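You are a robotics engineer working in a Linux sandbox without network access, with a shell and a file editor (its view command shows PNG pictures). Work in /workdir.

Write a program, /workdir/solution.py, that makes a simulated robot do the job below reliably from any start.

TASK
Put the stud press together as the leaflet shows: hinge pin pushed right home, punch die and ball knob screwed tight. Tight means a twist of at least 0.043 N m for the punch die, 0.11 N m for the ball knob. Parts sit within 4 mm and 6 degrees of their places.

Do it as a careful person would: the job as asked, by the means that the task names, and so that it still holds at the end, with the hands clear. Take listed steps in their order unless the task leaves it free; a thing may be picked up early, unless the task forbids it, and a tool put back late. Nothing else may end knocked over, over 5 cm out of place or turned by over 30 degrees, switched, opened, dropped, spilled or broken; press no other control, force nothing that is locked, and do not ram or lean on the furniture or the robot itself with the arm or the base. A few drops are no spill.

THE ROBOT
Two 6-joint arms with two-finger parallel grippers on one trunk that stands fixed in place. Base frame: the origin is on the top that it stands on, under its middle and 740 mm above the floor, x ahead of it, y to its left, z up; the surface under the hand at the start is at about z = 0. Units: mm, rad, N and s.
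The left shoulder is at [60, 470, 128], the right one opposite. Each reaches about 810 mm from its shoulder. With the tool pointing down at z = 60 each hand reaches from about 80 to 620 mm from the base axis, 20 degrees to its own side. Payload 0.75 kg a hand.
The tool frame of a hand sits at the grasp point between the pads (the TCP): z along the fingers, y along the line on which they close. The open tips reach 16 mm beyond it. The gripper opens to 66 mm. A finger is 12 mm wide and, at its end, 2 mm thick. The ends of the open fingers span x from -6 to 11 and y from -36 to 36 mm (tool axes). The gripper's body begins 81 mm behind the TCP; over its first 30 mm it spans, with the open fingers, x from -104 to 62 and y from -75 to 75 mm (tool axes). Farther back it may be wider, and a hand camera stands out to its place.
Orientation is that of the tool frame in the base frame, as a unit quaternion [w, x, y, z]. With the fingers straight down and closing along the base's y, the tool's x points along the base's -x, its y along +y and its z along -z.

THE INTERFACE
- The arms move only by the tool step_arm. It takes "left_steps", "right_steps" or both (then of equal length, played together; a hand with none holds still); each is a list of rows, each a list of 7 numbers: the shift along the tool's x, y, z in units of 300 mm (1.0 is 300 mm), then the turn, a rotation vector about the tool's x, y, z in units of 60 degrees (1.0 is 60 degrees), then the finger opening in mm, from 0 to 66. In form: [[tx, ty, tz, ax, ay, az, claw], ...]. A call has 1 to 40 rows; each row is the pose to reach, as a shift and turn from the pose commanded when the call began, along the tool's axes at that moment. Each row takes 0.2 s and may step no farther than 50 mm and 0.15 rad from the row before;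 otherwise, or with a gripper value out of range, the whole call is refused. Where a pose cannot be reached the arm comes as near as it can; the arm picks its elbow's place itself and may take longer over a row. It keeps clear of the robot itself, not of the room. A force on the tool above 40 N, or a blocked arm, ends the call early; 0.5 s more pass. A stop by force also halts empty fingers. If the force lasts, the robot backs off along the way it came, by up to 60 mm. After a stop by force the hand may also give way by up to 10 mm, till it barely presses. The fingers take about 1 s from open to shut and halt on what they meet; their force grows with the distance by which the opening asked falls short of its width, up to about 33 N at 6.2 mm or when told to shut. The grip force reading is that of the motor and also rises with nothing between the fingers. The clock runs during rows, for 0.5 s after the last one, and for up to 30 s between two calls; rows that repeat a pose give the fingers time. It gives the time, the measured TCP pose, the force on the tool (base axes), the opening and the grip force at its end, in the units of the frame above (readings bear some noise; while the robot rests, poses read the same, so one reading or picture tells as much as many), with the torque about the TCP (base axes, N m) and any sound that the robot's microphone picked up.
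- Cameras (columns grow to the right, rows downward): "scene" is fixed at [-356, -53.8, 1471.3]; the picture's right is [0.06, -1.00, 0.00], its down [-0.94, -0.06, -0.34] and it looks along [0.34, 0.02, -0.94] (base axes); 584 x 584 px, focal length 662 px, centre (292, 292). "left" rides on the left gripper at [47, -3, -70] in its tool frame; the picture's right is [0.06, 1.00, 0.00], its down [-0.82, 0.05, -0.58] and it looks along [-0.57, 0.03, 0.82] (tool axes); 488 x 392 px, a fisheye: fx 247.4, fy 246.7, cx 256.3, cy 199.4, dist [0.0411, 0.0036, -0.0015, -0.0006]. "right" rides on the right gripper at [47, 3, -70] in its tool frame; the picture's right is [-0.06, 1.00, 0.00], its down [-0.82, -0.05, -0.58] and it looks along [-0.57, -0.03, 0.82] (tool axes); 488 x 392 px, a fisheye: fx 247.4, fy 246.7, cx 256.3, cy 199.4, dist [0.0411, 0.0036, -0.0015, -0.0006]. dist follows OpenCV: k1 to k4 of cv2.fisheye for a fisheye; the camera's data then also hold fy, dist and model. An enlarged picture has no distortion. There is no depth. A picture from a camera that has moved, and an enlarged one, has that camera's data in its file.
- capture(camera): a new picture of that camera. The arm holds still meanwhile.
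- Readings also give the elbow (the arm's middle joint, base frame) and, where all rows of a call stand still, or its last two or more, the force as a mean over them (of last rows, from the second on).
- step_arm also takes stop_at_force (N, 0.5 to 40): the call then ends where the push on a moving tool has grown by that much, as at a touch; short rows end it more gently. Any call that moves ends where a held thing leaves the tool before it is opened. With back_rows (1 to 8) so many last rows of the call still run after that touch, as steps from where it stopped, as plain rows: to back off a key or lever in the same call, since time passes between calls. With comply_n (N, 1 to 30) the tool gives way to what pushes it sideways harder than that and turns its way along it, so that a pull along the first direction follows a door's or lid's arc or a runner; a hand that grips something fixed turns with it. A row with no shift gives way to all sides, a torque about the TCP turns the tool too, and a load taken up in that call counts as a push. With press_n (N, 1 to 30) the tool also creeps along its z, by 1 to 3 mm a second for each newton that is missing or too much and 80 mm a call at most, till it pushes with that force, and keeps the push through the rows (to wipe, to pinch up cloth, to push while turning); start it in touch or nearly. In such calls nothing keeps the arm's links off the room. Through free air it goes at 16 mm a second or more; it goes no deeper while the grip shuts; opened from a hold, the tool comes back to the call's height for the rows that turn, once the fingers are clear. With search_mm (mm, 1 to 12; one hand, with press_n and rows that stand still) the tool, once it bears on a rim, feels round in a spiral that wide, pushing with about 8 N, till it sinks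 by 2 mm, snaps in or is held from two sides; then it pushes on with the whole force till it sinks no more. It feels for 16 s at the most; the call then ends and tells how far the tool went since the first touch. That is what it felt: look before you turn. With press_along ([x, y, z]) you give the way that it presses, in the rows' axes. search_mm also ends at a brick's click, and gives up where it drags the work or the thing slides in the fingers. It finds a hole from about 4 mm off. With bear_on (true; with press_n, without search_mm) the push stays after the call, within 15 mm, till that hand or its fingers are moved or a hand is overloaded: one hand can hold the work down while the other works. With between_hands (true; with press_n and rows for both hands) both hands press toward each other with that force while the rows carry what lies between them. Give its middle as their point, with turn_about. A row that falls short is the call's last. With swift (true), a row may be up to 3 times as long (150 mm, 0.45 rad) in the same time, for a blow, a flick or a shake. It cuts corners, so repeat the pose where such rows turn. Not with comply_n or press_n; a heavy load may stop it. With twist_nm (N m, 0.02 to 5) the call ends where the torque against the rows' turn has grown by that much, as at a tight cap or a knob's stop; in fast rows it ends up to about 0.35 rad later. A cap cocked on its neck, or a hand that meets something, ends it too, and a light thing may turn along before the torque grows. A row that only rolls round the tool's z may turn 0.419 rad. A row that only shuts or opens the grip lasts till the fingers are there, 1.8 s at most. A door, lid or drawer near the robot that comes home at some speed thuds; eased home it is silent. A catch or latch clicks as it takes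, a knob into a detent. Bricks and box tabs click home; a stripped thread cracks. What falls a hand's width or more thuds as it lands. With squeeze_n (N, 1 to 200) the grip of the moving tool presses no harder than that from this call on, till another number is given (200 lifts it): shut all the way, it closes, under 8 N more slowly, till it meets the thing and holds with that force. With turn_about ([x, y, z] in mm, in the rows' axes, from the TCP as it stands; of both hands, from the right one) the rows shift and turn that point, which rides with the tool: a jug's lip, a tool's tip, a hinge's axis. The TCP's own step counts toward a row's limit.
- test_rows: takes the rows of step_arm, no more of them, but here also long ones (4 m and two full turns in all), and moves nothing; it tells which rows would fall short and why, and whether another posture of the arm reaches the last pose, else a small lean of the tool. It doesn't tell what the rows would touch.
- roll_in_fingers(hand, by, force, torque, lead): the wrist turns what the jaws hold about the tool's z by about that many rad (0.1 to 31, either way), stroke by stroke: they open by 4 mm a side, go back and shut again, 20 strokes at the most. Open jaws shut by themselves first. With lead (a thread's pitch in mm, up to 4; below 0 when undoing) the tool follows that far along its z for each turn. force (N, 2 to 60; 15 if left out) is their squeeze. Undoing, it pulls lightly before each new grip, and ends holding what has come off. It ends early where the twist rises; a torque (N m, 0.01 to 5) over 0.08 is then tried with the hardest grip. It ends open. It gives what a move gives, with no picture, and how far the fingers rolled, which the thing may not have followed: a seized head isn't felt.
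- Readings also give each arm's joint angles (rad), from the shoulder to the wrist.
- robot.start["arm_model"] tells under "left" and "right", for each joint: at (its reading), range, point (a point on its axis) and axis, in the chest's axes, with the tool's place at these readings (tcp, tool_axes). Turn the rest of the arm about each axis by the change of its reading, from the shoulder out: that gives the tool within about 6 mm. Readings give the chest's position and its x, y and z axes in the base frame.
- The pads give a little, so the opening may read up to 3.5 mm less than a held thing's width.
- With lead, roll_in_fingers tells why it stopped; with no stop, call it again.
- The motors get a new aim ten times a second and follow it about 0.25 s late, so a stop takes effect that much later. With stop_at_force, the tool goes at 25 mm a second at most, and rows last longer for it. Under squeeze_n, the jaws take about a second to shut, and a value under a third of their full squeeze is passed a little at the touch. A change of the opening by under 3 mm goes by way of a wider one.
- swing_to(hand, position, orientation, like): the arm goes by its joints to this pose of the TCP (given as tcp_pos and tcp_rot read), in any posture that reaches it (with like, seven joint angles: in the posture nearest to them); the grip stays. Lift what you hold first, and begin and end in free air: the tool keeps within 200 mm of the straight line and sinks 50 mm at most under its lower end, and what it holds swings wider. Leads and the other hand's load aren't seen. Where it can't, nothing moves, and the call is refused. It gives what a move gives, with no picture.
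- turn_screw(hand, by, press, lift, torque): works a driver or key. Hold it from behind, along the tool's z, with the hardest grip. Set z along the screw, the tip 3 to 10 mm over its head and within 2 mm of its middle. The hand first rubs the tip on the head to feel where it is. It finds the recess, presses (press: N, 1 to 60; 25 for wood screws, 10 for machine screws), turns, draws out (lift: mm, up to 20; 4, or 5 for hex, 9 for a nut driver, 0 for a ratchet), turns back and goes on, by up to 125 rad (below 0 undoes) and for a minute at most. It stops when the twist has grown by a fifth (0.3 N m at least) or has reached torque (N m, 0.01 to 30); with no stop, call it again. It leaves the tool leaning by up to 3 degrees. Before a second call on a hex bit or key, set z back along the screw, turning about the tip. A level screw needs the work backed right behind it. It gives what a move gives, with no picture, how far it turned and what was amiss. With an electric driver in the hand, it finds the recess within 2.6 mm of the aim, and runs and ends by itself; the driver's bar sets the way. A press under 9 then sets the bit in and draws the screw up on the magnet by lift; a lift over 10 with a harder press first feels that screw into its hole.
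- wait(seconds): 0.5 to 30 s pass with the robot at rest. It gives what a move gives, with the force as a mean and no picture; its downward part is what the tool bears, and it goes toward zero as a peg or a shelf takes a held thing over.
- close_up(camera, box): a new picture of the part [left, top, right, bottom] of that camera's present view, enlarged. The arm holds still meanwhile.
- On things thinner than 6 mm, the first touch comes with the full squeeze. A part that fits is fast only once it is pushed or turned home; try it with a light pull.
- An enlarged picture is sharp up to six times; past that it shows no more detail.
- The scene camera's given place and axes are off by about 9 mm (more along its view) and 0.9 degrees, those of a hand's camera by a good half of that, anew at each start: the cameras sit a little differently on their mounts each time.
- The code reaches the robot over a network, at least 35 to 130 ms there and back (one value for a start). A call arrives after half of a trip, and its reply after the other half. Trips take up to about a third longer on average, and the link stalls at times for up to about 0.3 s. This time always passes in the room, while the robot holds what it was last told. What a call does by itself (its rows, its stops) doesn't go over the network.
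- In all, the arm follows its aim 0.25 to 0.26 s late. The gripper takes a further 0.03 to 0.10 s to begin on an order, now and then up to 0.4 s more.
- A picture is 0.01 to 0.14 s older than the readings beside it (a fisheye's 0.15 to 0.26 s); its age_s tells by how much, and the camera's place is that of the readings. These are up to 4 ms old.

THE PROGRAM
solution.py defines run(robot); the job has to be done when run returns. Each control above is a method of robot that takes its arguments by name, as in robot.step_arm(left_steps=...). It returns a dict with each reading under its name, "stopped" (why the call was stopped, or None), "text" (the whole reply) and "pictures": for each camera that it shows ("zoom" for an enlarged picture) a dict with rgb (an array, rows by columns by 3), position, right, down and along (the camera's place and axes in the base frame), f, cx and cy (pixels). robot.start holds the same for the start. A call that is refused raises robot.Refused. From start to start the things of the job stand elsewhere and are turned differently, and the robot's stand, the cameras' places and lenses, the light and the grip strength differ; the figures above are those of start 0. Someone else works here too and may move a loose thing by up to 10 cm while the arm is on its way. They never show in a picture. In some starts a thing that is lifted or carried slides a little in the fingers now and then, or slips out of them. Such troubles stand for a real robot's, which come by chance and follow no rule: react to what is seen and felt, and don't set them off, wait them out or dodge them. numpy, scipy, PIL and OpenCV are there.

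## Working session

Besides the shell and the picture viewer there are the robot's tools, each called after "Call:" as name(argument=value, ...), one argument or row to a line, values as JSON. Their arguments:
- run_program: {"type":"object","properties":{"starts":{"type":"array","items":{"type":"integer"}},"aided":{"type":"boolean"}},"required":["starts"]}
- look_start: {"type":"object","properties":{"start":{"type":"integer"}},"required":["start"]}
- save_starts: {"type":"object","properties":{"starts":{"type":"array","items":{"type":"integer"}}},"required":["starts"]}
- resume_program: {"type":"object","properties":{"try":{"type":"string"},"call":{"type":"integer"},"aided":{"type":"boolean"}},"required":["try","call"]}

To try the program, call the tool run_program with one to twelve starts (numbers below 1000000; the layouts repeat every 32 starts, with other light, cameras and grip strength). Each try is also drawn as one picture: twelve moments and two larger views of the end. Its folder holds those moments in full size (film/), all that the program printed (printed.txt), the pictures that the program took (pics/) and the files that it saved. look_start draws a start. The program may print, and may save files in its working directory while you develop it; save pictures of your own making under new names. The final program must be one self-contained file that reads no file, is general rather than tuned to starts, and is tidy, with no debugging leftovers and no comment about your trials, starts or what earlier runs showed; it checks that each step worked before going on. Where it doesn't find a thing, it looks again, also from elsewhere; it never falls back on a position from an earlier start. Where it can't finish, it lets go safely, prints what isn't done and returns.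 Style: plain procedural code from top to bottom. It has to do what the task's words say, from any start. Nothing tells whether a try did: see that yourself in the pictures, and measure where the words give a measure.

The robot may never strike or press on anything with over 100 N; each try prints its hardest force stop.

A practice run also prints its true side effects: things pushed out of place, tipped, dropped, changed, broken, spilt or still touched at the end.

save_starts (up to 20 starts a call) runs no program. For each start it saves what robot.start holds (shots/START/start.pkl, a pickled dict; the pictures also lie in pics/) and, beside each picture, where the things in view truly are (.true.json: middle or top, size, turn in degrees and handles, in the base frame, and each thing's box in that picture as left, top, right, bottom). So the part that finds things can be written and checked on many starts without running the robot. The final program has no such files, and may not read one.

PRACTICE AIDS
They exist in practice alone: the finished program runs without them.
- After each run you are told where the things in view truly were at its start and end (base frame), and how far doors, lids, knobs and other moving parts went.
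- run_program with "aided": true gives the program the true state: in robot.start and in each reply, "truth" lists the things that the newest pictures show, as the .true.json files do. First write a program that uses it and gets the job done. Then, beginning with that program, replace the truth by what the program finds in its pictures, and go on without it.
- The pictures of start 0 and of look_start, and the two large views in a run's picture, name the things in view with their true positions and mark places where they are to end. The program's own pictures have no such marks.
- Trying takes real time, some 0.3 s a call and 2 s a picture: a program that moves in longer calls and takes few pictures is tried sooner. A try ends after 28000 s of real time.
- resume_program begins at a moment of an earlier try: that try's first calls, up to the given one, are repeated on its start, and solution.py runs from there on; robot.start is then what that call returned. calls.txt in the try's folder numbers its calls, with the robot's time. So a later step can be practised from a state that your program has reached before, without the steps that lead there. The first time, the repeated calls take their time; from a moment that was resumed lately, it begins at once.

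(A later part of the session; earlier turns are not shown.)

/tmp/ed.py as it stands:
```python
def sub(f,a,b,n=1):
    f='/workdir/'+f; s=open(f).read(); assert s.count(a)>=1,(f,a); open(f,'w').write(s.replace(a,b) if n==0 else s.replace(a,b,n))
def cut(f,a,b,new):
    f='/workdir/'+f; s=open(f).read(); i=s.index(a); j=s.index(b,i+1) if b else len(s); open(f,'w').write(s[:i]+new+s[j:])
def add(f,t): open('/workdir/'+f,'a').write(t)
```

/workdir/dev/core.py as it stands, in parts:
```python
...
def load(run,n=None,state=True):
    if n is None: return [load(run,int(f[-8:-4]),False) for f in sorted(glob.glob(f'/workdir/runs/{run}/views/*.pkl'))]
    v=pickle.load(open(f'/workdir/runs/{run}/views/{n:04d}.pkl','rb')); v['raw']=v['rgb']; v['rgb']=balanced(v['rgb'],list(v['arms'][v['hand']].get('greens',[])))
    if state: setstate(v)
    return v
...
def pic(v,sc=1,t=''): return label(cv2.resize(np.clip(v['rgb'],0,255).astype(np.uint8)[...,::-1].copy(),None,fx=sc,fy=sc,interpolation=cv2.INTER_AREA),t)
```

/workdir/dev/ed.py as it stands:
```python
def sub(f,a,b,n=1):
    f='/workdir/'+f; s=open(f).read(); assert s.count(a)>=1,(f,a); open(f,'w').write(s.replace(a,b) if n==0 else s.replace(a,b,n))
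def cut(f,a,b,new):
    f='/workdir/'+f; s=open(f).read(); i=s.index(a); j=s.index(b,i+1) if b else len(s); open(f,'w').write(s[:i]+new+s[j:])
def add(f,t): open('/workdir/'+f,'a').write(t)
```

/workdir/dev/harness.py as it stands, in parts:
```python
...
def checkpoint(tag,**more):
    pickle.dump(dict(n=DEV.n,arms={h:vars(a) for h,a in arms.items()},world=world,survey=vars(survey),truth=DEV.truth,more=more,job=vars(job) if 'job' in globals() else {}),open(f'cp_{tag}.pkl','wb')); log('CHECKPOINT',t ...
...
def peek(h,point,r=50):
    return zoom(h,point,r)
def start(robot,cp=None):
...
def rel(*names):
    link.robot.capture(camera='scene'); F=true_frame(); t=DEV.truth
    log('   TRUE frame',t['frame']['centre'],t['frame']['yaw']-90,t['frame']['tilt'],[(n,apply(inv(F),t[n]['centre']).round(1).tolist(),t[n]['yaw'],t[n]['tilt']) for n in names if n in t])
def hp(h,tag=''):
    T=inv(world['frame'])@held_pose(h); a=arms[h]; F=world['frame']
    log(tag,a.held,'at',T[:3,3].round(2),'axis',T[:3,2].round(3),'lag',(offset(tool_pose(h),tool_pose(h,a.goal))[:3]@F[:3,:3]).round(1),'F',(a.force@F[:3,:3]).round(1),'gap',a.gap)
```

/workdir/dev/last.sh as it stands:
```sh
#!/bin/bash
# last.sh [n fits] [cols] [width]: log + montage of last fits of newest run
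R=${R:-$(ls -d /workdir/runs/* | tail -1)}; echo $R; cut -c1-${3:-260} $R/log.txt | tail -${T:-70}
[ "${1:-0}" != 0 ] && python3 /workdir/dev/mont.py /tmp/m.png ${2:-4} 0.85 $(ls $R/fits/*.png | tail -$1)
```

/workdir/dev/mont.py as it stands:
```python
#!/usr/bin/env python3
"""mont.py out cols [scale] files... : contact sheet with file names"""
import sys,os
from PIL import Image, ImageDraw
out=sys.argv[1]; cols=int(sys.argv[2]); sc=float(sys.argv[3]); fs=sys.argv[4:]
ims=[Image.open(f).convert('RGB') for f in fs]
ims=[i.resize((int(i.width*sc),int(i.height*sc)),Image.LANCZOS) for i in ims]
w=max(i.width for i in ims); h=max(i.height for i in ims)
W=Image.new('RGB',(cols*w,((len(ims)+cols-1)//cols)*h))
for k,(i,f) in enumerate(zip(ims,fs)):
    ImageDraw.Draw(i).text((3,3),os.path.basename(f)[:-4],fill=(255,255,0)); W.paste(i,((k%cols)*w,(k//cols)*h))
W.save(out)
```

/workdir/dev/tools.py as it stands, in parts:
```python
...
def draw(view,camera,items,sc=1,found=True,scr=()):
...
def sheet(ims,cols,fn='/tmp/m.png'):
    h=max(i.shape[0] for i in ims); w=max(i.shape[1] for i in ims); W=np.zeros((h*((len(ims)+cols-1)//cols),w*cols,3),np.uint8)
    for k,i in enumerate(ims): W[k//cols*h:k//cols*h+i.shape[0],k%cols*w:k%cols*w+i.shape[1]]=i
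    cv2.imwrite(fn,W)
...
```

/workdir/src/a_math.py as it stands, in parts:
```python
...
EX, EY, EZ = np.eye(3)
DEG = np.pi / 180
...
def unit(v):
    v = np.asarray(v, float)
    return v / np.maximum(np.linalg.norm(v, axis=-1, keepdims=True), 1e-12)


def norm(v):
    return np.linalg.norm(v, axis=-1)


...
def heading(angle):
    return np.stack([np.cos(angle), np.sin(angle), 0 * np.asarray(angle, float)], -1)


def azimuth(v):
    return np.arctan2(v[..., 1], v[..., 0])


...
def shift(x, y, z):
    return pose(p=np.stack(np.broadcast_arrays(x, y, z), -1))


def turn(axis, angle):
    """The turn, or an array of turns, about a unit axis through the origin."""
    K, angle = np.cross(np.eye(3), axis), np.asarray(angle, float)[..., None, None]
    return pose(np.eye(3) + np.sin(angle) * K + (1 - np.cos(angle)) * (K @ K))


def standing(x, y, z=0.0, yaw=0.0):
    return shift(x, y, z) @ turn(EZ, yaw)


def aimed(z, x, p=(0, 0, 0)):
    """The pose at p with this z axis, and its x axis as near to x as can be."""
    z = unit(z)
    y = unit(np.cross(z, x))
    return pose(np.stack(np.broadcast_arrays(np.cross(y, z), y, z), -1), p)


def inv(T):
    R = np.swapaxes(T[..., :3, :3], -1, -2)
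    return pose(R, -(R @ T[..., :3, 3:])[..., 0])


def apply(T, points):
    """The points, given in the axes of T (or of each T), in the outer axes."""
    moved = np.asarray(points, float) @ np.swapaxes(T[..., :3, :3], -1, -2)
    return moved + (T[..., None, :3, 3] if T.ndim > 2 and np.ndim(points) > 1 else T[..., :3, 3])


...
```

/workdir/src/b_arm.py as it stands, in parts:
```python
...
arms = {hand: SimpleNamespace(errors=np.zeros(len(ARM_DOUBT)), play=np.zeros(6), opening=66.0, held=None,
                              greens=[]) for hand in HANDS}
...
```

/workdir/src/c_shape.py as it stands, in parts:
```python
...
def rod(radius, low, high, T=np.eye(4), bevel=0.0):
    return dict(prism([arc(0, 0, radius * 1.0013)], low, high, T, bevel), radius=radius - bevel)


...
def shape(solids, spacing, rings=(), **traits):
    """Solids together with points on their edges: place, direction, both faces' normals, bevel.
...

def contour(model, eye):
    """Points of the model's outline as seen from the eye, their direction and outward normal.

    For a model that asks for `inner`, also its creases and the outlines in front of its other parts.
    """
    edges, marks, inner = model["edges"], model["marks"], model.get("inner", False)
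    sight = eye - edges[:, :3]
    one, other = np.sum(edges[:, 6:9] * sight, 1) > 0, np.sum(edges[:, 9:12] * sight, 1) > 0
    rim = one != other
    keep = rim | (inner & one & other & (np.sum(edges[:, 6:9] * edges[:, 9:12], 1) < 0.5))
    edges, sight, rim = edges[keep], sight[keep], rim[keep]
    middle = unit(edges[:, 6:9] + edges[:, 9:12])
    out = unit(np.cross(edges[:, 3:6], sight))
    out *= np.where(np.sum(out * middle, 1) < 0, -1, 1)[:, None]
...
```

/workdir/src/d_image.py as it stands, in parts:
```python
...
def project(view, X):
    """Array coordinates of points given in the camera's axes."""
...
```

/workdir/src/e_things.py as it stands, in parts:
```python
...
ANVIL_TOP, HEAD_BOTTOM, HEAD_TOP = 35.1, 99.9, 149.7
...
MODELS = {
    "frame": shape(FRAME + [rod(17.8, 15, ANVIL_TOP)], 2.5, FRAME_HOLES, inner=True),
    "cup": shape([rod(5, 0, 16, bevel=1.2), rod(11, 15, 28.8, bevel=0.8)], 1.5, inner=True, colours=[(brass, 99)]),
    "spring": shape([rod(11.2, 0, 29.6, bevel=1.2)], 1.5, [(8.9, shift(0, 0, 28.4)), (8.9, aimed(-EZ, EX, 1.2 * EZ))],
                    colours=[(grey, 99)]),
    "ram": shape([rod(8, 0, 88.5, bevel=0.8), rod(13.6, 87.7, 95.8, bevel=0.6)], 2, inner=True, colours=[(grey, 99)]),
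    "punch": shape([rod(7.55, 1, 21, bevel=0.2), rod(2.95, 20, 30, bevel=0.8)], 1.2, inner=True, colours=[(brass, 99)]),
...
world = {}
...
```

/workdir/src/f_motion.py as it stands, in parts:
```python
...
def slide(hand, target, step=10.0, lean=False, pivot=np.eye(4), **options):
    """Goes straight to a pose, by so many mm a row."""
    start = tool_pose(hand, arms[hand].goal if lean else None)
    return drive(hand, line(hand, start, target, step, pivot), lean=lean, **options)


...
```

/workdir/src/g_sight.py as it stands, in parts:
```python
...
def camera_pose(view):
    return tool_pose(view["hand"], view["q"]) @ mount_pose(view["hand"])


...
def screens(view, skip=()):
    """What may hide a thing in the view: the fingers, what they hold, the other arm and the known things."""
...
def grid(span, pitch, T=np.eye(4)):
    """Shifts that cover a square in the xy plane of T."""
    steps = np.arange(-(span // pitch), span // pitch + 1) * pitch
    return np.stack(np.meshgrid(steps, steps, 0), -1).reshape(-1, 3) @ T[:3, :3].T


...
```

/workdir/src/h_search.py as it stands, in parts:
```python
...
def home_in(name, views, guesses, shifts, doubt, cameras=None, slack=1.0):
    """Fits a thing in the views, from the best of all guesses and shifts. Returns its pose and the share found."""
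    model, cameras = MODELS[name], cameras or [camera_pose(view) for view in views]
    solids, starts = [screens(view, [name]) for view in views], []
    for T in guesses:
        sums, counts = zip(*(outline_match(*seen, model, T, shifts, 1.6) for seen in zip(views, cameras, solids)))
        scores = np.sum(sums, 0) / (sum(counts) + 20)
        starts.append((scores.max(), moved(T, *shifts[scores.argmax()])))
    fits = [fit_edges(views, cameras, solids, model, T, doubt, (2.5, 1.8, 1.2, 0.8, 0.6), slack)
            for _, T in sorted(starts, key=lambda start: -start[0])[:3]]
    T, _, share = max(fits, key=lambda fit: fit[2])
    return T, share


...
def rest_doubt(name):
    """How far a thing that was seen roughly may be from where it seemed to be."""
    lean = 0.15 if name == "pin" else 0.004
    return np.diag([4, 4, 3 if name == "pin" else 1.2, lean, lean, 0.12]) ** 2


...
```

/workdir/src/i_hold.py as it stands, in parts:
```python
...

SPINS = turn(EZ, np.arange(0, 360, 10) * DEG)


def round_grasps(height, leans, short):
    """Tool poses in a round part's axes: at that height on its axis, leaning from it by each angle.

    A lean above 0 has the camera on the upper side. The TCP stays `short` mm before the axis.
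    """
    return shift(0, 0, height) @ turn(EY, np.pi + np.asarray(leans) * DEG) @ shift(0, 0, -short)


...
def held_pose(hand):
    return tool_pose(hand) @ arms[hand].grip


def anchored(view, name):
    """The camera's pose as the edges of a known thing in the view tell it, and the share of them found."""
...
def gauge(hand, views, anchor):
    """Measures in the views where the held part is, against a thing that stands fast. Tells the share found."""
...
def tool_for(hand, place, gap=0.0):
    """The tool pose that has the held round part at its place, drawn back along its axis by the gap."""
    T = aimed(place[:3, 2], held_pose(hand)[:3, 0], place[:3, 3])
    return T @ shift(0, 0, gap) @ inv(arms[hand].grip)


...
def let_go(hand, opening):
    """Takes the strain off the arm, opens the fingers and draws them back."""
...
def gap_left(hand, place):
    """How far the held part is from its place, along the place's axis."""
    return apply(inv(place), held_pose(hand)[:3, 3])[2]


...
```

```bash
cd /workdir; T=150 dev/last.sh 16; tail -5 $(ls -d runs/* | tail -1)/printed.txt
```

```text
/workdir/runs/027_start12
[132 326s] fed cup at [ 0.25 -0.24 26.61] axis [ 0. -0.  1.] lag [-0.3  0.2  0.5] F [-0.9 -0.5  2. ] gap 20.5
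[133 327s] down cup at [ 0.12 -0.36 20.23] axis [ 0. -0.  1.] lag [-0.2  0.4 -0.1] F [-3.7  0.1  3.9] gap 20.5
[137 331s]    TRUE frame [195.0, 33.0, 105.0] -49.0 0 [('cup', [0.5, -0.4, 35.0], 69.0, 0)]
[138 335s] CHECKPOINT cup call 138 real 12
[142 347s]      fit spring [140, 142] 0.72 moved [ -1.1  -0.    0.4  -0.   -0.1 -12.5]
[142 347s] look_closely ('spring', np.True_)
[142 347s] True
[142 347s] 0.61 [-0.38  0.32 -0.87]
[144 352s]      fit spring [144] 0.7 moved [ 0.3  0.8  0.7  0.  -0.1  0. ]
[148 358s] took l tcp(frame) [-183.5   78.    78.2] lag [ 0.6  0.1 -0.   0.  -0.   0. ] F [ 2.7 -1.2  0. ] T [-0.02 -0.12  0.09] gap 21.4 20.8
[150 360s]    TRUE frame [195.0, 33.0, 105.0] -49.0 0 [('spring', [-186.6, 80.1, 91.0], -91.0, 0)]
[151 365s] brought spring at [  0.16   1.26 164.24] axis [0.01 0.   1.  ] lag [-0.4 -1.4  3.5] F [-0.1  0.2  2.6] gap 21.4
[155 370s]      fit frame [154] 0.95 moved [ 1.   1.1  1.8  0.  -0.1  0.5]
[155 370s]      fit frame [155] 0.57 moved [ 0.4 -2.1  0.1 -0.1  0.2  0.2]
[155 370s]      fit spring [154, 155] 0.62 moved [-1.3  1.2 -4.1  1.9 -2.6 -0.1]
[162 376s]      fit frame [161] 0.91 moved [ 0.8  1.1  2.1 -0.  -0.1  0.5]
[162 376s]      fit frame [162] 0.58 moved [ 0.2 -2.7  0.4 -0.2  0.2  0.2]
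[162 376s]      fit spring [161, 162] 0.52 moved [-1.3 -1.2 -0.6 -3.9  2.9  0. ]
[169 382s]      fit frame [168] 0.92 moved [ 0.3  1.3  1.6  0.1 -0.1  0.5]
[169 382s]      fit frame [169] 0.61 moved [ 0.5 -2.3  0.3 -0.1  0.2  0.1]
[169 382s]      fit spring [168, 169] 0.61 moved [ 0.9 -3.6 -2.6 -4.1  2.5  0.1]
[174 388s] lined spring at [  0.54  -0.68 152.23] axis [-0.08  0.03  1.  ] lag [-0.2 -0.4 -2.1] F [ 8.9 -0.8  0.9] gap 21.4
[175 388s]    TRUE frame [195.0, 33.0, 105.0] -49.0 0 [('spring', [-1.7, 0.2, 170.0], 6.0, 2)]
[175 388s] CHECKPOINT springline call 175 real 74
[176 391s] down spring at [ -0.32  -0.08 147.34] axis [ 0.   -0.01  1.  ] lag [0.3 0.3 0.8] F [-10.    2.7  -3.1] gap 21.4
[177 391s]    TRUE frame [195.0, 33.0, 105.0] -49.0 0 [('spring', [-0.9, -0.5, 166.0], 6.0, 5)]
[182 395s]    TRUE frame [195.0, 33.0, 105.0] -49.0 0 [('spring', [-1.8, 1.6, 165.0], 6.0, 0)]
[184 399s] CHECKPOINT spring call 184 real 86
[188 408s]      fit ram [186, 188] 0.68 moved [-0.  -0.1  0.5 -0.2  0.2  0.7]
[188 408s] look_closely ('ram', np.True_)
[188 408s] True
[188 408s] 0.87 [-0.49  0.09 -0.87]
[190 413s]      fit ram [190] 0.88 moved [-0.3 -1.3  0.5  0.1 -0.1  0.1]
[193 418s] took l tcp(frame) [-337.9    8.5   98.8] lag [ 0.9 -0.3  0.9 -0.2 -0.2  0.3] F [2.6 0.7 2.7] T [ 0.06 -0.04 -0.13] gap 26.1 21.0
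[195 420s]    TRUE frame [195.0, 33.0, 105.0] -49.0 0 [('ram', [-340.5, 9.8, 76.0], -70.0, 1)]
[196 426s] brought ram at [ -2.31  -0.04 195.75] axis [ 0.02 -0.    1.  ] lag [-0.1  0.2  5.8] F [ 1.1 -1.5  1.9] gap 26.1
[202 432s]      fit frame [201] 0.68 moved [ 1.4  2.9  0.1  0.2 -0.   0. ]
[202 432s]      fit frame [202] 0.68 moved [ 0.1 -1.8 -0.2  0.   0.2  0.4]
[202 432s]      fit ram [201, 202] 0.82 moved [-2.3 -0.2  2.5 -0.1  0.3  0.3]
[208 437s]      fit frame [207] 0.7 moved [ 1.7  2.4  0.3  0.2 -0.1 -0. ]
[208 437s]      fit frame [208] 0.64 moved [ 0.3 -1.8 -0.1  0.   0.1  0.3]
[208 437s]      fit ram [207, 208] 0.83 moved [-0.   0.6 -0.6  0.1  0.2  0.4]
[213 443s] lined ram at [ -1.39   0.29 183.73] axis [ 0. -0.  1.] lag [ 0.9 -0.1  1.8] F [ 8.2 -3.3  2.4] gap 26.1
[214 443s]    TRUE frame [195.0, 33.0, 105.0] -49.0 0 [('ram', [-0.3, 0.3, 231.0], 67.0, 0), ('spring', [-1.8, 1.6, 165.0], 6.0, 0)]
[214 443s] CHECKPOINT ramline call 214 real 136
```

View /tmp/m.png

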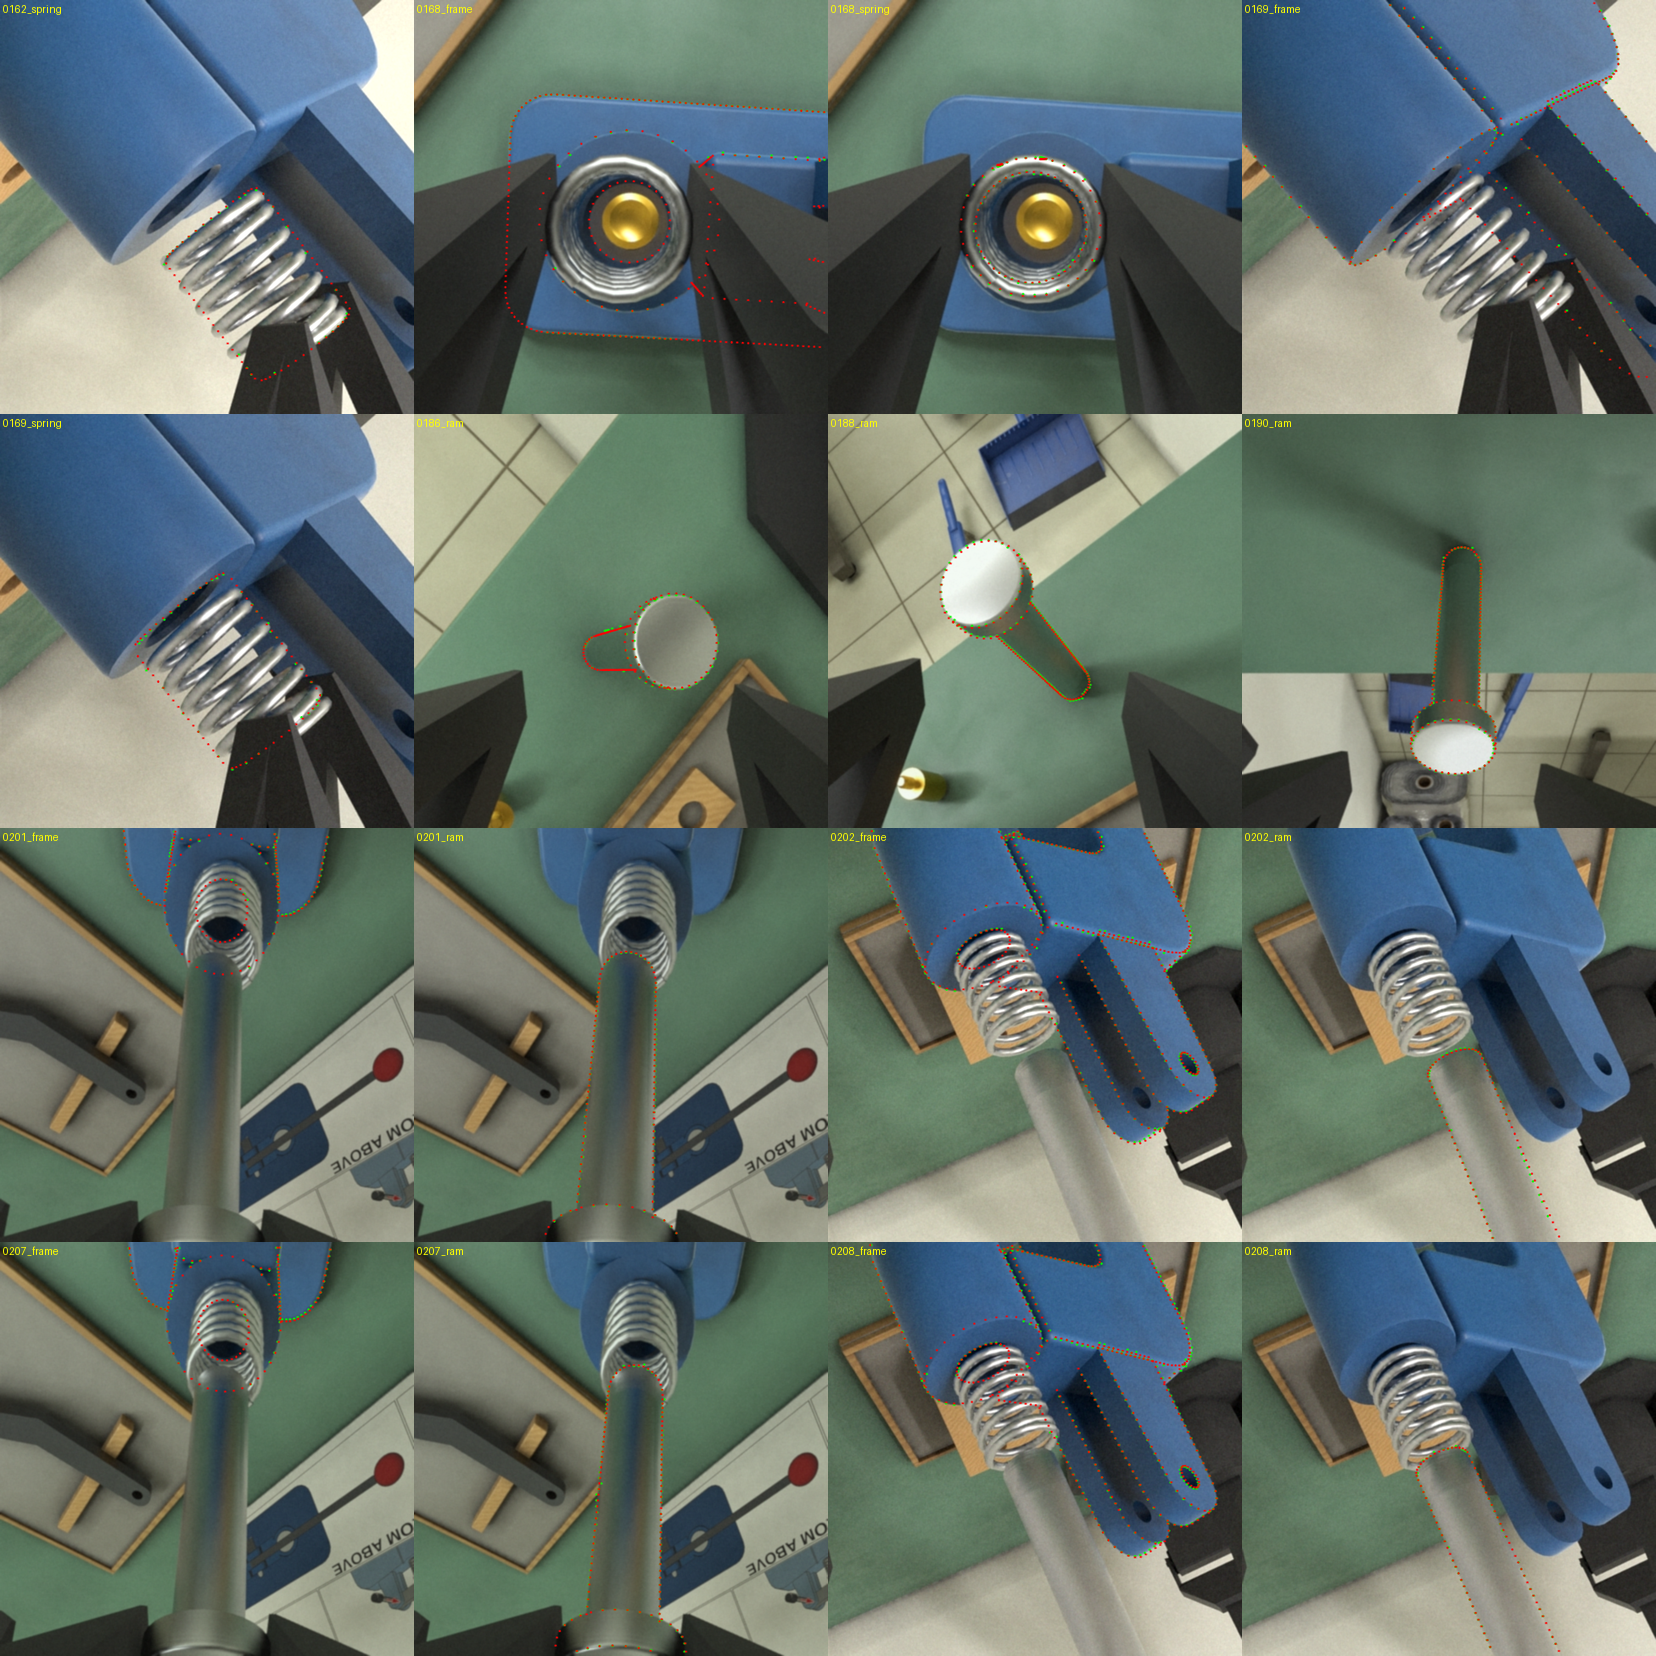

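```bash
cd /workdir; cat > dev/t5.py <<'E'
exec(open('/workdir/dev/core.py').read())
ims=[]
for n in (140,142,144,155,178,183):
    v=load('027_start12',n); print(n,v['rgb'].shape,v['hand'])
    ims.append(pic(v,1.25,n))
sheet(ims,3)
E
python3 dev/t5.py
```

```text
140 (488, 488, 3) left
142 (488, 488, 3) left
144 (488, 488, 3) left
155 (488, 488, 3) right
178 (488, 488, 3) right
183 (488, 488, 3) right
```

View /tmp/m.png

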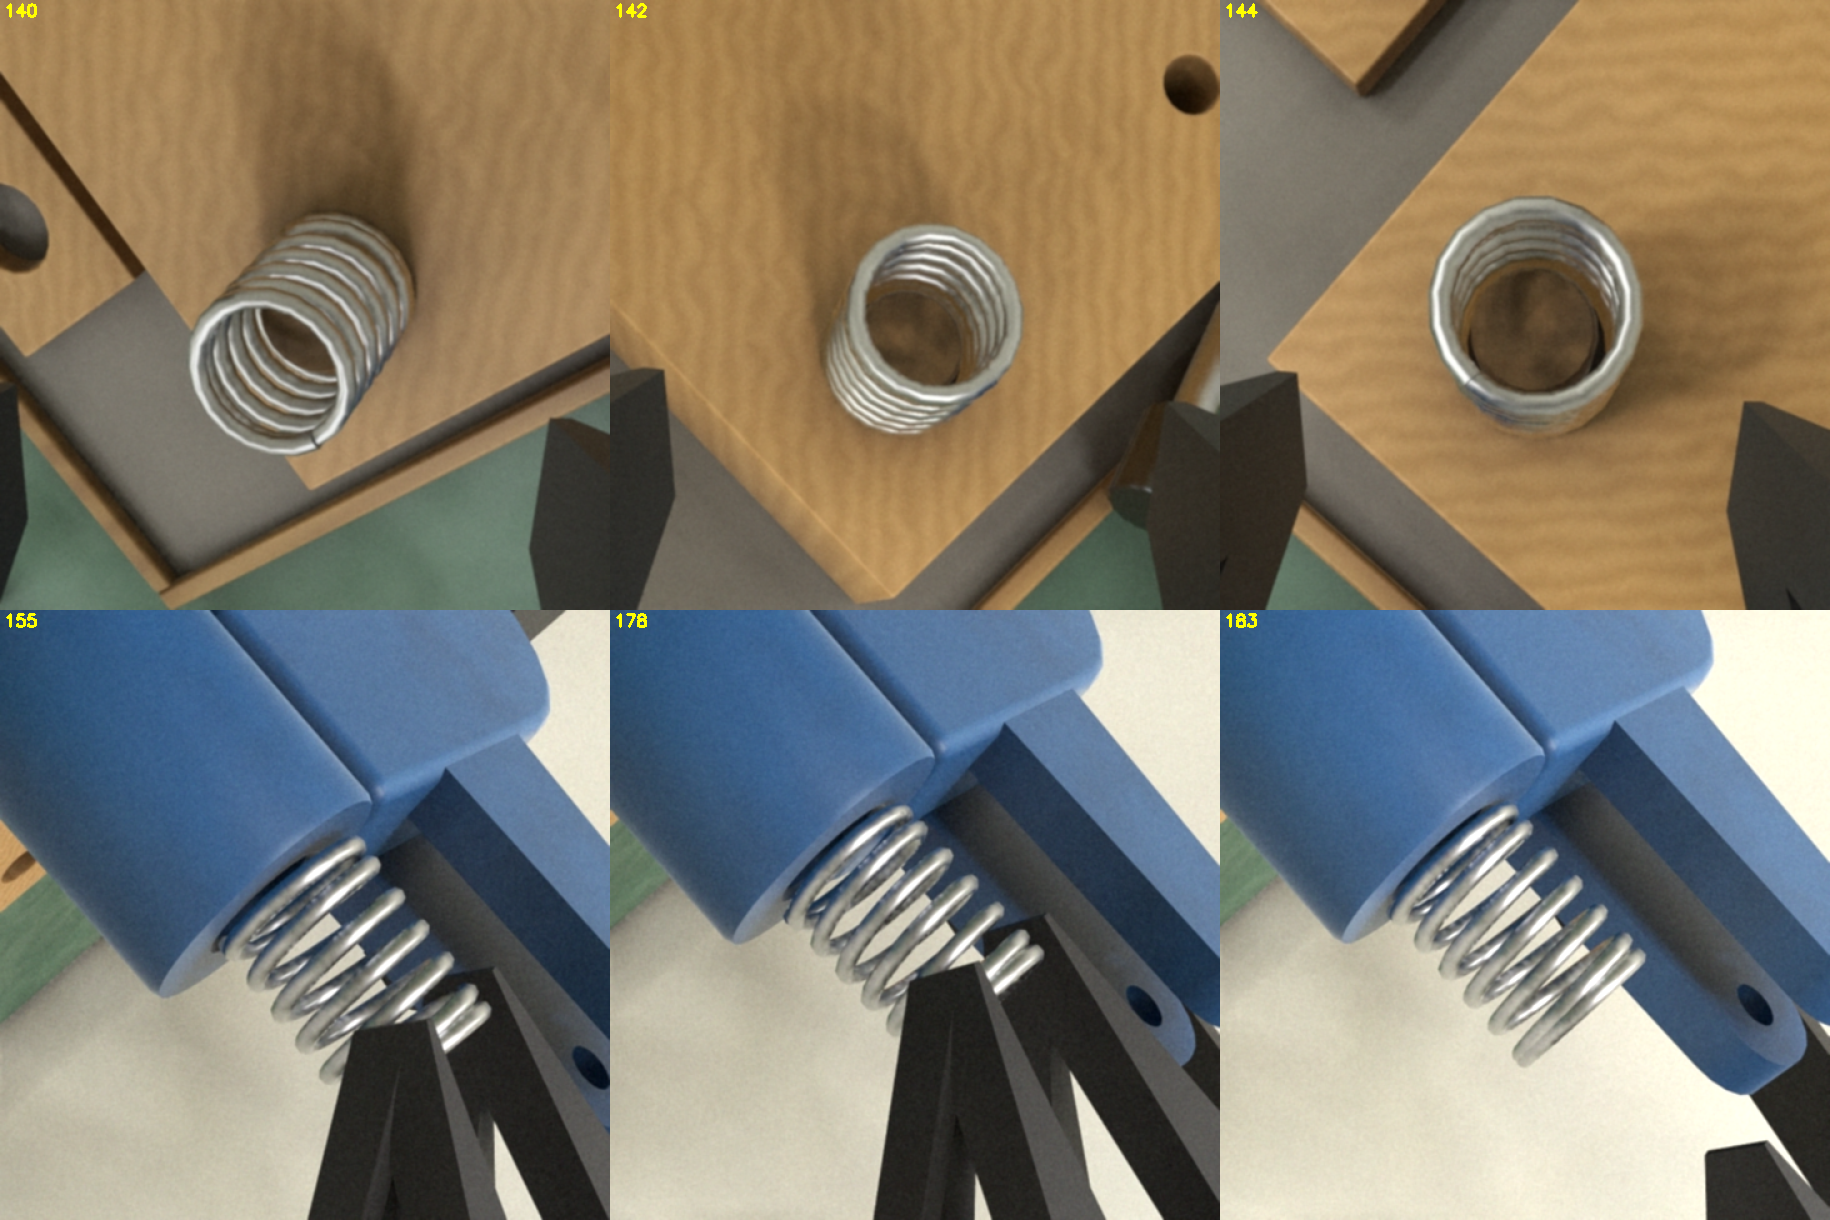

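```bash
cd /workdir; python3 - <<'E'
exec(open('/workdir/dev/ed.py').read())
sub('src/c_shape.py','def contour(model, eye):','''def coil(radius, low, high, turns):
    """Points along the wire of a spring with flat end rings, and its direction there."""
    t = np.arange(-1, turns + 1, 1 / 40)
    points = radius * heading(2 * np.pi * t) + np.outer(np.interp(t, [0, turns], [low, high]), EZ)
    return points, unit(np.gradient(points, axis=0))


def wire_contour(middles, along, thickness, eye):
    """The outline of a bent wire, as far as its nearer turns leave it in sight."""
    out = unit(np.cross(along, eye - middles))[::2]
    along, out = np.tile(along[::2], (2, 1)), np.vstack([out, -out])
    points = np.tile(middles[::2], (2, 1)) + out * thickness / 2
    rays, spokes = unit(points + 0.3 * out - eye), middles - eye
    depth = rays @ spokes.T
    hidden = (np.sum(spokes ** 2, 1) - depth ** 2 < thickness ** 2 / 3.6) & (depth < norm(points - eye)[:, None] + 1)
    free = ~hidden.any(1)
    return points[free], along[free], out[free]


def contour(model, eye):''')
sub('src/c_shape.py','''    edges, marks, inner = model["edges"]''','''    if "wire" in model:
        return wire_contour(*model["wire"], eye)
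    edges, marks, inner = model["edges"]''')
cut('src/e_things.py','    "spring": shape','    "ram": shape','''    "spring": shape([rod(11.2, 0, 29.6, bevel=1.2)], 1.5, wire=(*coil(10.05, 1.15, 28.45, 5), 2.3), colours=[(grey, 99)]),
''')
sub('src/h_search.py','''    for T in guesses:
        sums, counts''','''    if "wire" in model:
        guesses = [T @ spin for T in guesses for spin in SPINS[::6]]
        spin = np.append([0, 0, 0], guesses[0][:3, 2])
        doubt = doubt + 0.3 * np.outer(spin, spin)
    for T in guesses:
        sums, counts''')
cut('src/i_hold.py','SPINS = ','def round_grasps','')
sub('src/a_math.py','def standing','SPINS = turn(EZ, np.arange(0, 360, 10) * DEG)\n\n\ndef standing')
E
cat > dev/t5.py <<'E'
exec(open('/workdir/dev/core.py').read())
R='027_start12'
for r,lo,hi,th in ((10.05,1.15,28.45,2.3),(10.2,1.2,28.8,2.4),(10.0,1.25,28.75,2.5),(10.3,1.2,28.8,2.2)):
  MODELS['spring']['wire']=(*coil(r,lo,hi,5),th); ims=[]; print(r,lo,hi,th)
  for ns in ((140,142),(144,),(154,155),(161,162),(168,169),(183,)):
    V=[load(R,n) for n in ns]; t=time.time()
    if ns[0]<150: C=[camera_pose(v) for v in V]; G=world['spring']; T,s=home_in('spring',V,[G],grid(4,1.3),rest_doubt('spring'))
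    elif len(ns)==2:
        arms['left'].grip=load(R,154,False)['arms']['left']['grip']; G=held_pose('left'); s,_=gauge('left',V,'frame'); T=held_pose('left'); C=[anchored(v,'frame')[0] for v in V]
    else:
        C=[anchored(v,'frame')[0] for v in V]; G=world['spring']; T,s=home_in('spring',V,[G],grid(4,1.3),rest_doubt('spring'),C)
    F=inv(world['frame']); print('  ',ns,round(s,2),(F@T)[:3,3],(F@T)[:3,2].round(3),round(azimuth(T[:3,0])/DEG),'guess',(F@G)[:3,3],round(time.time()-t,1))
    ims+=[draw(v,c,[(MODELS['spring'],T)],1,False)[70:420,70:420] for v,c in zip(V,C)]
  if r==10.05: sheet(ims,5)
E
python3 dev/t5.py
```

```text
10.05 1.15 28.45 2.3
   (140, 142) 0.66 [-187.22   77.16   47.12] [-0.  0.  1.] 82 guess [-186.25   78.52   46.7 ] 0.2
   (144,) 0.63 [-187.26   78.56   48.19] [-0.  0.  1.] 163 guess [-186.96   77.68   47.14] 0.1
   (154, 155) 0.63 [ -1.39  -3.33 151.89] [0.03 0.09 0.99] 128 guess [ -0.37  -0.7  154.9 ] 0.5
   (161, 162) 0.66 [  1.65  -1.96 157.41] [0.02 0.14 0.99] 67 guess [  2.61   0.71 161.16] 0.5
   (168, 169) 0.65 [  0.19   1.22 152.33] [ 0.01 -0.    1.  ] 45 guess [  1.54   1.8  156.52] 0.5
   (183,) 0.77 [ -7.28   5.64 146.99] [ 0.   -0.01  1.  ] -152 guess [ -0.27  -0.03 147.3 ] 0.2
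10.2 1.2 28.8 2.4
   (140, 142) 0.68 [-187.16   77.18   46.04] [-0. -0.  1.] 95 guess [-186.25   78.52   46.7 ] 0.2
   (144,) 0.62 [-187.46   78.56   47.6 ] [-0.  0.  1.] 169 guess [-186.96   77.68   47.14] 0.1
   (154, 155) 0.6 [ -1.39  -2.81 151.34] [0.01 0.07 1.  ] 87 guess [ -0.37  -0.7  154.9 ] 0.5
   (161, 162) 0.61 [  1.85  -2.01 157.48] [0.01 0.14 0.99] 81 guess [  2.61   0.71 161.16] 0.6
   (168, 169) 0.61 [  0.27   1.21 152.27] [-0. -0.  1.] 52 guess [  1.54   1.8  156.52] 0.6
   (183,) 0.75 [ -9.26   6.83 146.83] [-0.   -0.01  1.  ] -146 guess [ -0.27  -0.03 147.3 ] 0.2
10.0 1.25 28.75 2.5
   (140, 142) 0.65 [-186.82   76.93   46.53] [-0.  0.  1.] 66 guess [-186.25   78.52   46.7 ] 0.2
   (144,) 0.62 [-187.34   78.44   47.99] [-0.  0.  1.] 154 guess [-186.96   77.68   47.14] 0.1
   (154, 155) 0.61 [ -1.54  -2.4  149.98] [0.03 0.05 1.  ] 2 guess [ -0.37  -0.7  154.9 ] 0.6
   (161, 162) 0.65 [  1.32  -2.08 157.19] [0.03 0.14 0.99] 68 guess [  2.61   0.71 161.16] 0.6
   (168, 169) 0.6 [  0.06   1.21 152.24] [ 0. -0.  1.] 53 guess [  1.54   1.8  156.52] 0.6
   (183,) 0.67 [ -4.7    3.74 147.07] [ 0.   -0.01  1.  ] -149 guess [ -0.27  -0.03 147.3 ] 0.2
10.3 1.2 28.8 2.2
   (140, 142) 0.7 [-187.13   77.29   45.59] [-0. -0.  1.] 21 guess [-186.25   78.52   46.7 ] 0.2
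   (144,) 0.64 [-187.49   78.52   47.08] [-0. -0.  1.] 164 guess [-186.96   77.68   47.14] 0.1
   (154, 155) 0.62 [ -0.89  -3.17 151.37] [0.02 0.09 1.  ] 91 guess [ -0.37  -0.7  154.9 ] 0.6
   (161, 162) 0.6 [  1.59  -1.54 156.54] [0.   0.13 0.99] 16 guess [  2.61   0.71 161.16] 0.6
   (168, 169) 0.58 [  0.47   0.6  152.27] [0.01 0.02 1.  ] 58 guess [  1.54   1.8  156.52] 0.6
   (183,) 0.8 [-10.33   7.46 146.93] [-0.   -0.01  1.  ] -125 guess [ -0.27  -0.03 147.3 ] 0.2
```

View /tmp/m.png

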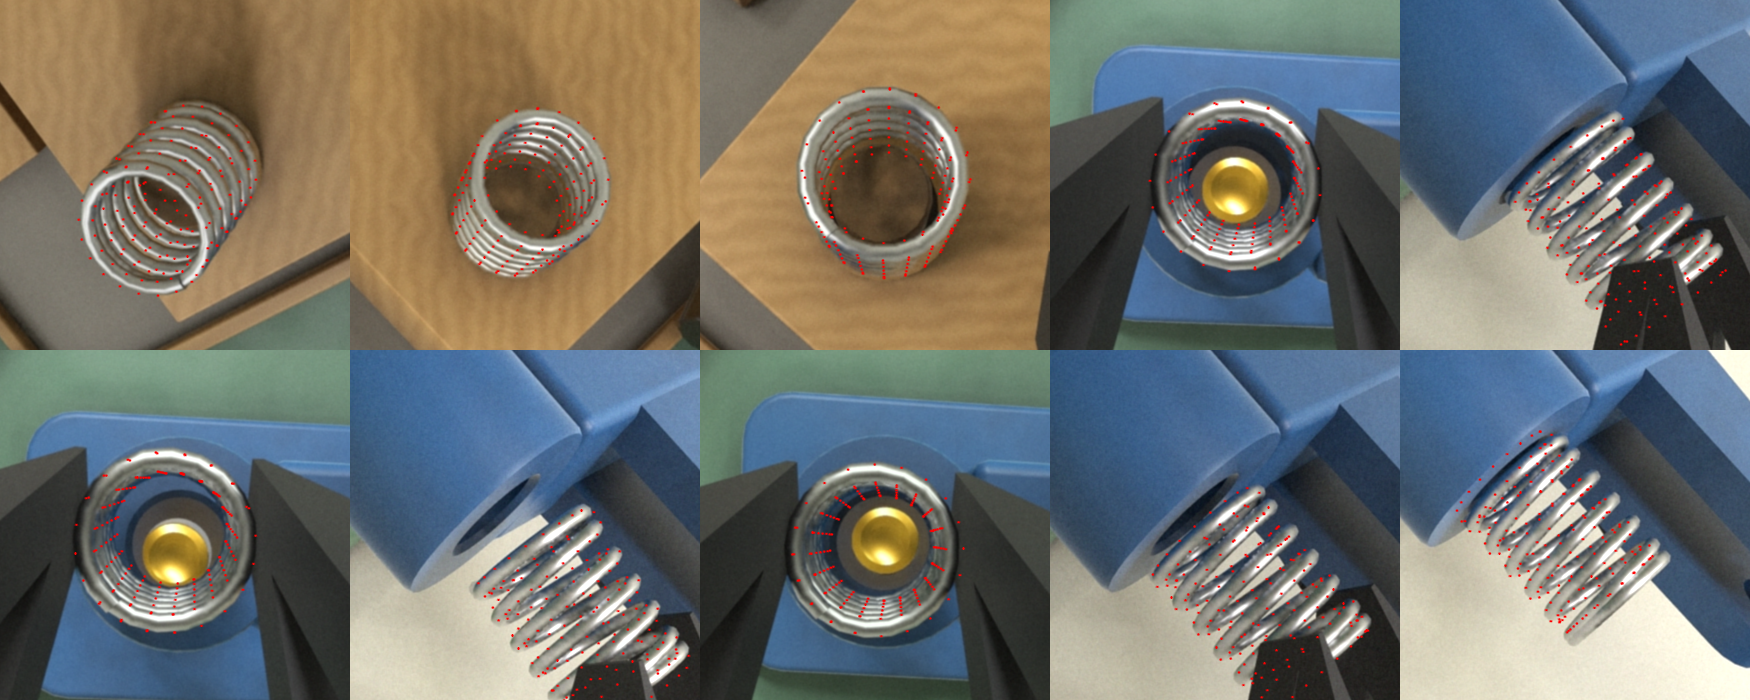

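```bash
cd /workdir; python3 - <<'E'
exec(open('/workdir/dev/ed.py').read())
cut('src/c_shape.py','def coil(','def contour(model','')
sub('src/c_shape.py','''    if "wire" in model:
        return wire_contour(*model["wire"], eye)
''','')
cut('src/e_things.py','    "spring": shape','    "ram": shape','''    "spring": shape([rod(11.2, 0, 29.6, bevel=1.2)], 1.5, [(8.9, shift(0, 0, 28.4)), (8.9, aimed(-EZ, EX, 1.2 * EZ))],
                    colours=[(grey, 99)]),
''')
cut('src/h_search.py','    if "wire" in model:','    for T in guesses:','')
E
cat > dev/exp13.py <<'E'
def run(robot):
    start(robot,'/workdir/runs/027_start12/cp_ramline.pkl'); h='left'; arm=arms[h]
    F=world['frame']; place=F@shift(0,0,HEAD_TOP+29.6-87.7)
    for g in (88,84,78,68,61,55,48):
        slide(h,tool_for(h,place,g),2,lean=g<88); hp(h,f'gap {g}'); rel('ram','spring'); peek('right',apply(F,(0,0,170)),45)
        if gap_left(h,place)>g+6: break
    checkpoint('ramin')
    if gap_left(h,place)<54:
        slide(h,tool_for(h,place,20),3); hp(h); rel('ram','spring')
        slide(h,tool_for(h,place,0),3); hp(h); rel('ram','spring')
        slide(h,tool_for(h,place,-8),2); hp(h); rel('ram','spring'); peek('right',apply(F,(0,0,170)),45)
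        slide(h,tool_for(h,place,1),2); let_go(h,50); rel('ram','spring'); peek('right',apply(F,(0,0,150)),90); checkpoint('ram')
E
cat > dev/vw.py <<'E'
exec(open('/workdir/dev/core.py').read())
R=os.environ.get('R') or sorted(os.listdir('/workdir/runs'))[-1]
V=load(R); sel=[int(x) for x in sys.argv[3:]]
V=[v for v in V if v['n'] in sel] if sel and sel[0]>0 else V[sel[0] if sel else 0:]
sheet([pic(v,float(sys.argv[2]),v['n']) for v in V],int(sys.argv[1]))
E
python3 dev/build.py exp13
```

```text
1821 lines
```

Call:
resume_program(
  try="027_start12",
  call=214,
  aided=true,
)

```text
start 12: the program ran to its end; ended at 448 s after 9 calls; force stops 0; side effects: press ram is still touched; picture: runs/028_start12/film.png
truly, at the start (base frame, mm): stud press frame middle [230.0, 49.0, 105.0], turned 88.0 degrees; cup die middle [159.0, 269.0, 46.0], turned -92.0 degrees; return spring middle [156.0, 199.0, 61.0], turned -92.0 degrees; ram middle [2.0, 270.0, 48.0], turned -70.0 degrees; press lever middle [191.0, -204.0, 23.0], turned -67.0 degrees; hinge pin middle [202.0, 157.0, 16.0], turned -75.0 degrees; punch die middle [7.0, 183.0, 15.0], turned 9.0 degrees; ball knob middle [-15.0, -192.0, 16.0], turned 115.0 degrees; die tray middle [172.0, 233.0, 29.0], turned -92.0 degrees; stud press leaflet middle [460.0, 14.0, 133.0], turned -89.0 degrees; lever tray middle [179.0, -198.0, 9.0], turned -85.0 degrees
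truly, at the end (base frame, mm): stud press frame middle [195.0, 33.0, 105.0], turned 41.0 degrees; cup die middle [218.0, 6.0, 35.0], turned 69.0 degrees; return spring middle [219.0, 9.0, 165.0], turned 5.0 degrees; ram middle [217.0, 4.0, 228.0], turned 67.0 degrees; press lever middle [191.0, -204.0, 23.0], turned -67.0 degrees; hinge pin middle [201.0, 158.0, 16.0], turned -75.0 degrees; punch die middle [7.0, 183.0, 15.0], turned 9.0 degrees; ball knob middle [-15.0, -192.0, 16.0], turned 115.0 degrees; lever tray middle [179.0, -198.0, 9.0], turned -85.0 degrees; stud press leaflet middle [460.0, 14.0, 133.0], turned -89.0 degrees; die tray middle [171.0, 234.0, 29.0], turned -92.0 degrees
```

```bash
cd /workdir; T=150 dev/last.sh 0; python3 dev/vw.py 5 0.6
```

```text
/workdir/runs/028_start12
[215 445s] gap 88 ram at [  0.24  -0.83 179.74] axis [-0. -0.  1.] lag [-0.2  0.9 -0.1] F [-0.  -0.6  1.8] gap 26.1
[216 445s]    TRUE frame [195.0, 33.0, 105.0] -49.0 0 [('ram', [1.2, -1.0, 228.0], 67.0, 1), ('spring', [-1.8, 1.6, 165.0], 6.0, 0)]
[218 446s] gap 84 ram at [  0.51  -0.95 179.53] axis [-0.01  0.    1.  ] lag [ 0.1  0.7 -3.9] F [ 8.5 -5.9  4. ] gap 26.1
[219 446s]    TRUE frame [195.0, 33.0, 105.0] -49.0 0 [('ram', [1.2, -1.0, 228.0], 67.0, 1), ('spring', [-1.9, 3.0, 165.0], 5.0, 1)]
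[221 448s] gap 78 ram at [  1.41  -1.85 179.37] axis [-0.02  0.01  1.  ] lag [ 0.4  0.7 -9.7] F [ 7.1 -5.1  7.3] gap 26.1
[222 448s]    TRUE frame [195.0, 33.0, 105.0] -49.0 0 [('ram', [1.3, -2.4, 228.0], 67.0, 2), ('spring', [-1.1, 2.4, 165.0], 5.0, 4)]
[223 448s] CHECKPOINT ramin call 223 real 182
```

View /tmp/m.png

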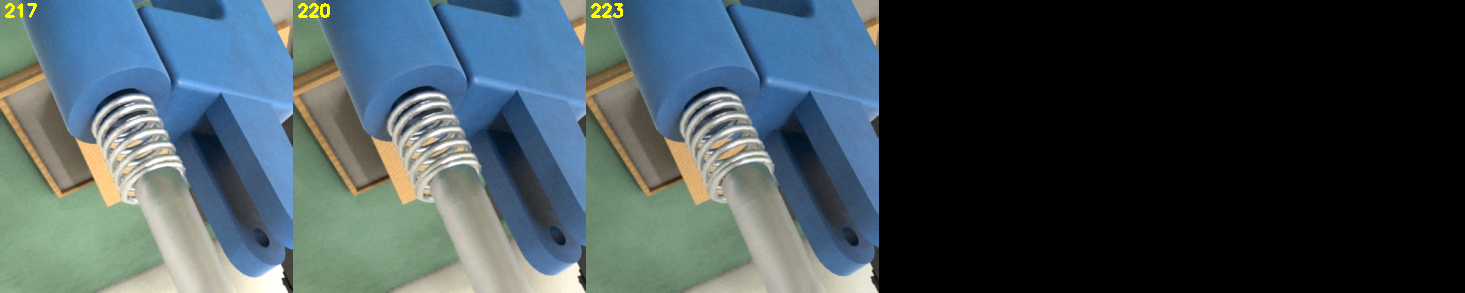

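```bash
cd /workdir; cat > dev/t5.py <<'E'
exec(open('/workdir/dev/core.py').read())
ims=[]
for R,ns in (('027_start12',(183,)),('027_start12',(201,)),('027_start12',(202,)),('027_start12',(201,202)),('027_start12',(207,208)),('028_start12',(217,))):
    V=[load(R,n) for n in ns]; C=[anchored(v,'frame')[0] for v in V]; G=world['frame']@shift(0,0,HEAD_TOP)
    T,s=home_in('spring',V,[G],grid(5,0.8),np.diag([3,3,0.3,0.003,0.003,0.01])**2,C,0.15)
    F=inv(world['frame']); print('  ',ns,round(s,2),(F@T)[:3,3],(F@T)[:3,2].round(3))
    ims+=[draw(v,c,[(MODELS['spring'],T)],2,True,screens(v,['spring'])) for v,c in zip(V,C)]
    for k,(v,c) in enumerate(zip(V,C)):
        u=(project(v,apply(inv(c),T[:3,3]+15*EZ))*2).astype(int).clip(210,760); i=len(ims)-len(V)+k; ims[i]=ims[i][u[1]-210:u[1]+210,u[0]-210:u[0]+210]
sheet(ims,4)
E
python3 dev/t5.py
```

```text
   (183,) 0.54 [ -0.02   0.12 149.66] [-0. -0.  1.]
   (201,) 0.72 [ -1.98   1.47 149.78] [ 0. -0.  1.]
   (202,) 0.66 [ -3.51   1.85 149.68] [ 0. -0.  1.]
   (201, 202) 0.69 [ -1.98   1.32 149.47] [ 0. -0.  1.]
   (207, 208) 0.64 [ -2.2    1.34 149.45] [ 0. -0.  1.]
   (217,) 0.51 [ -4.03   2.99 149.74] [-0. -0.  1.]
```

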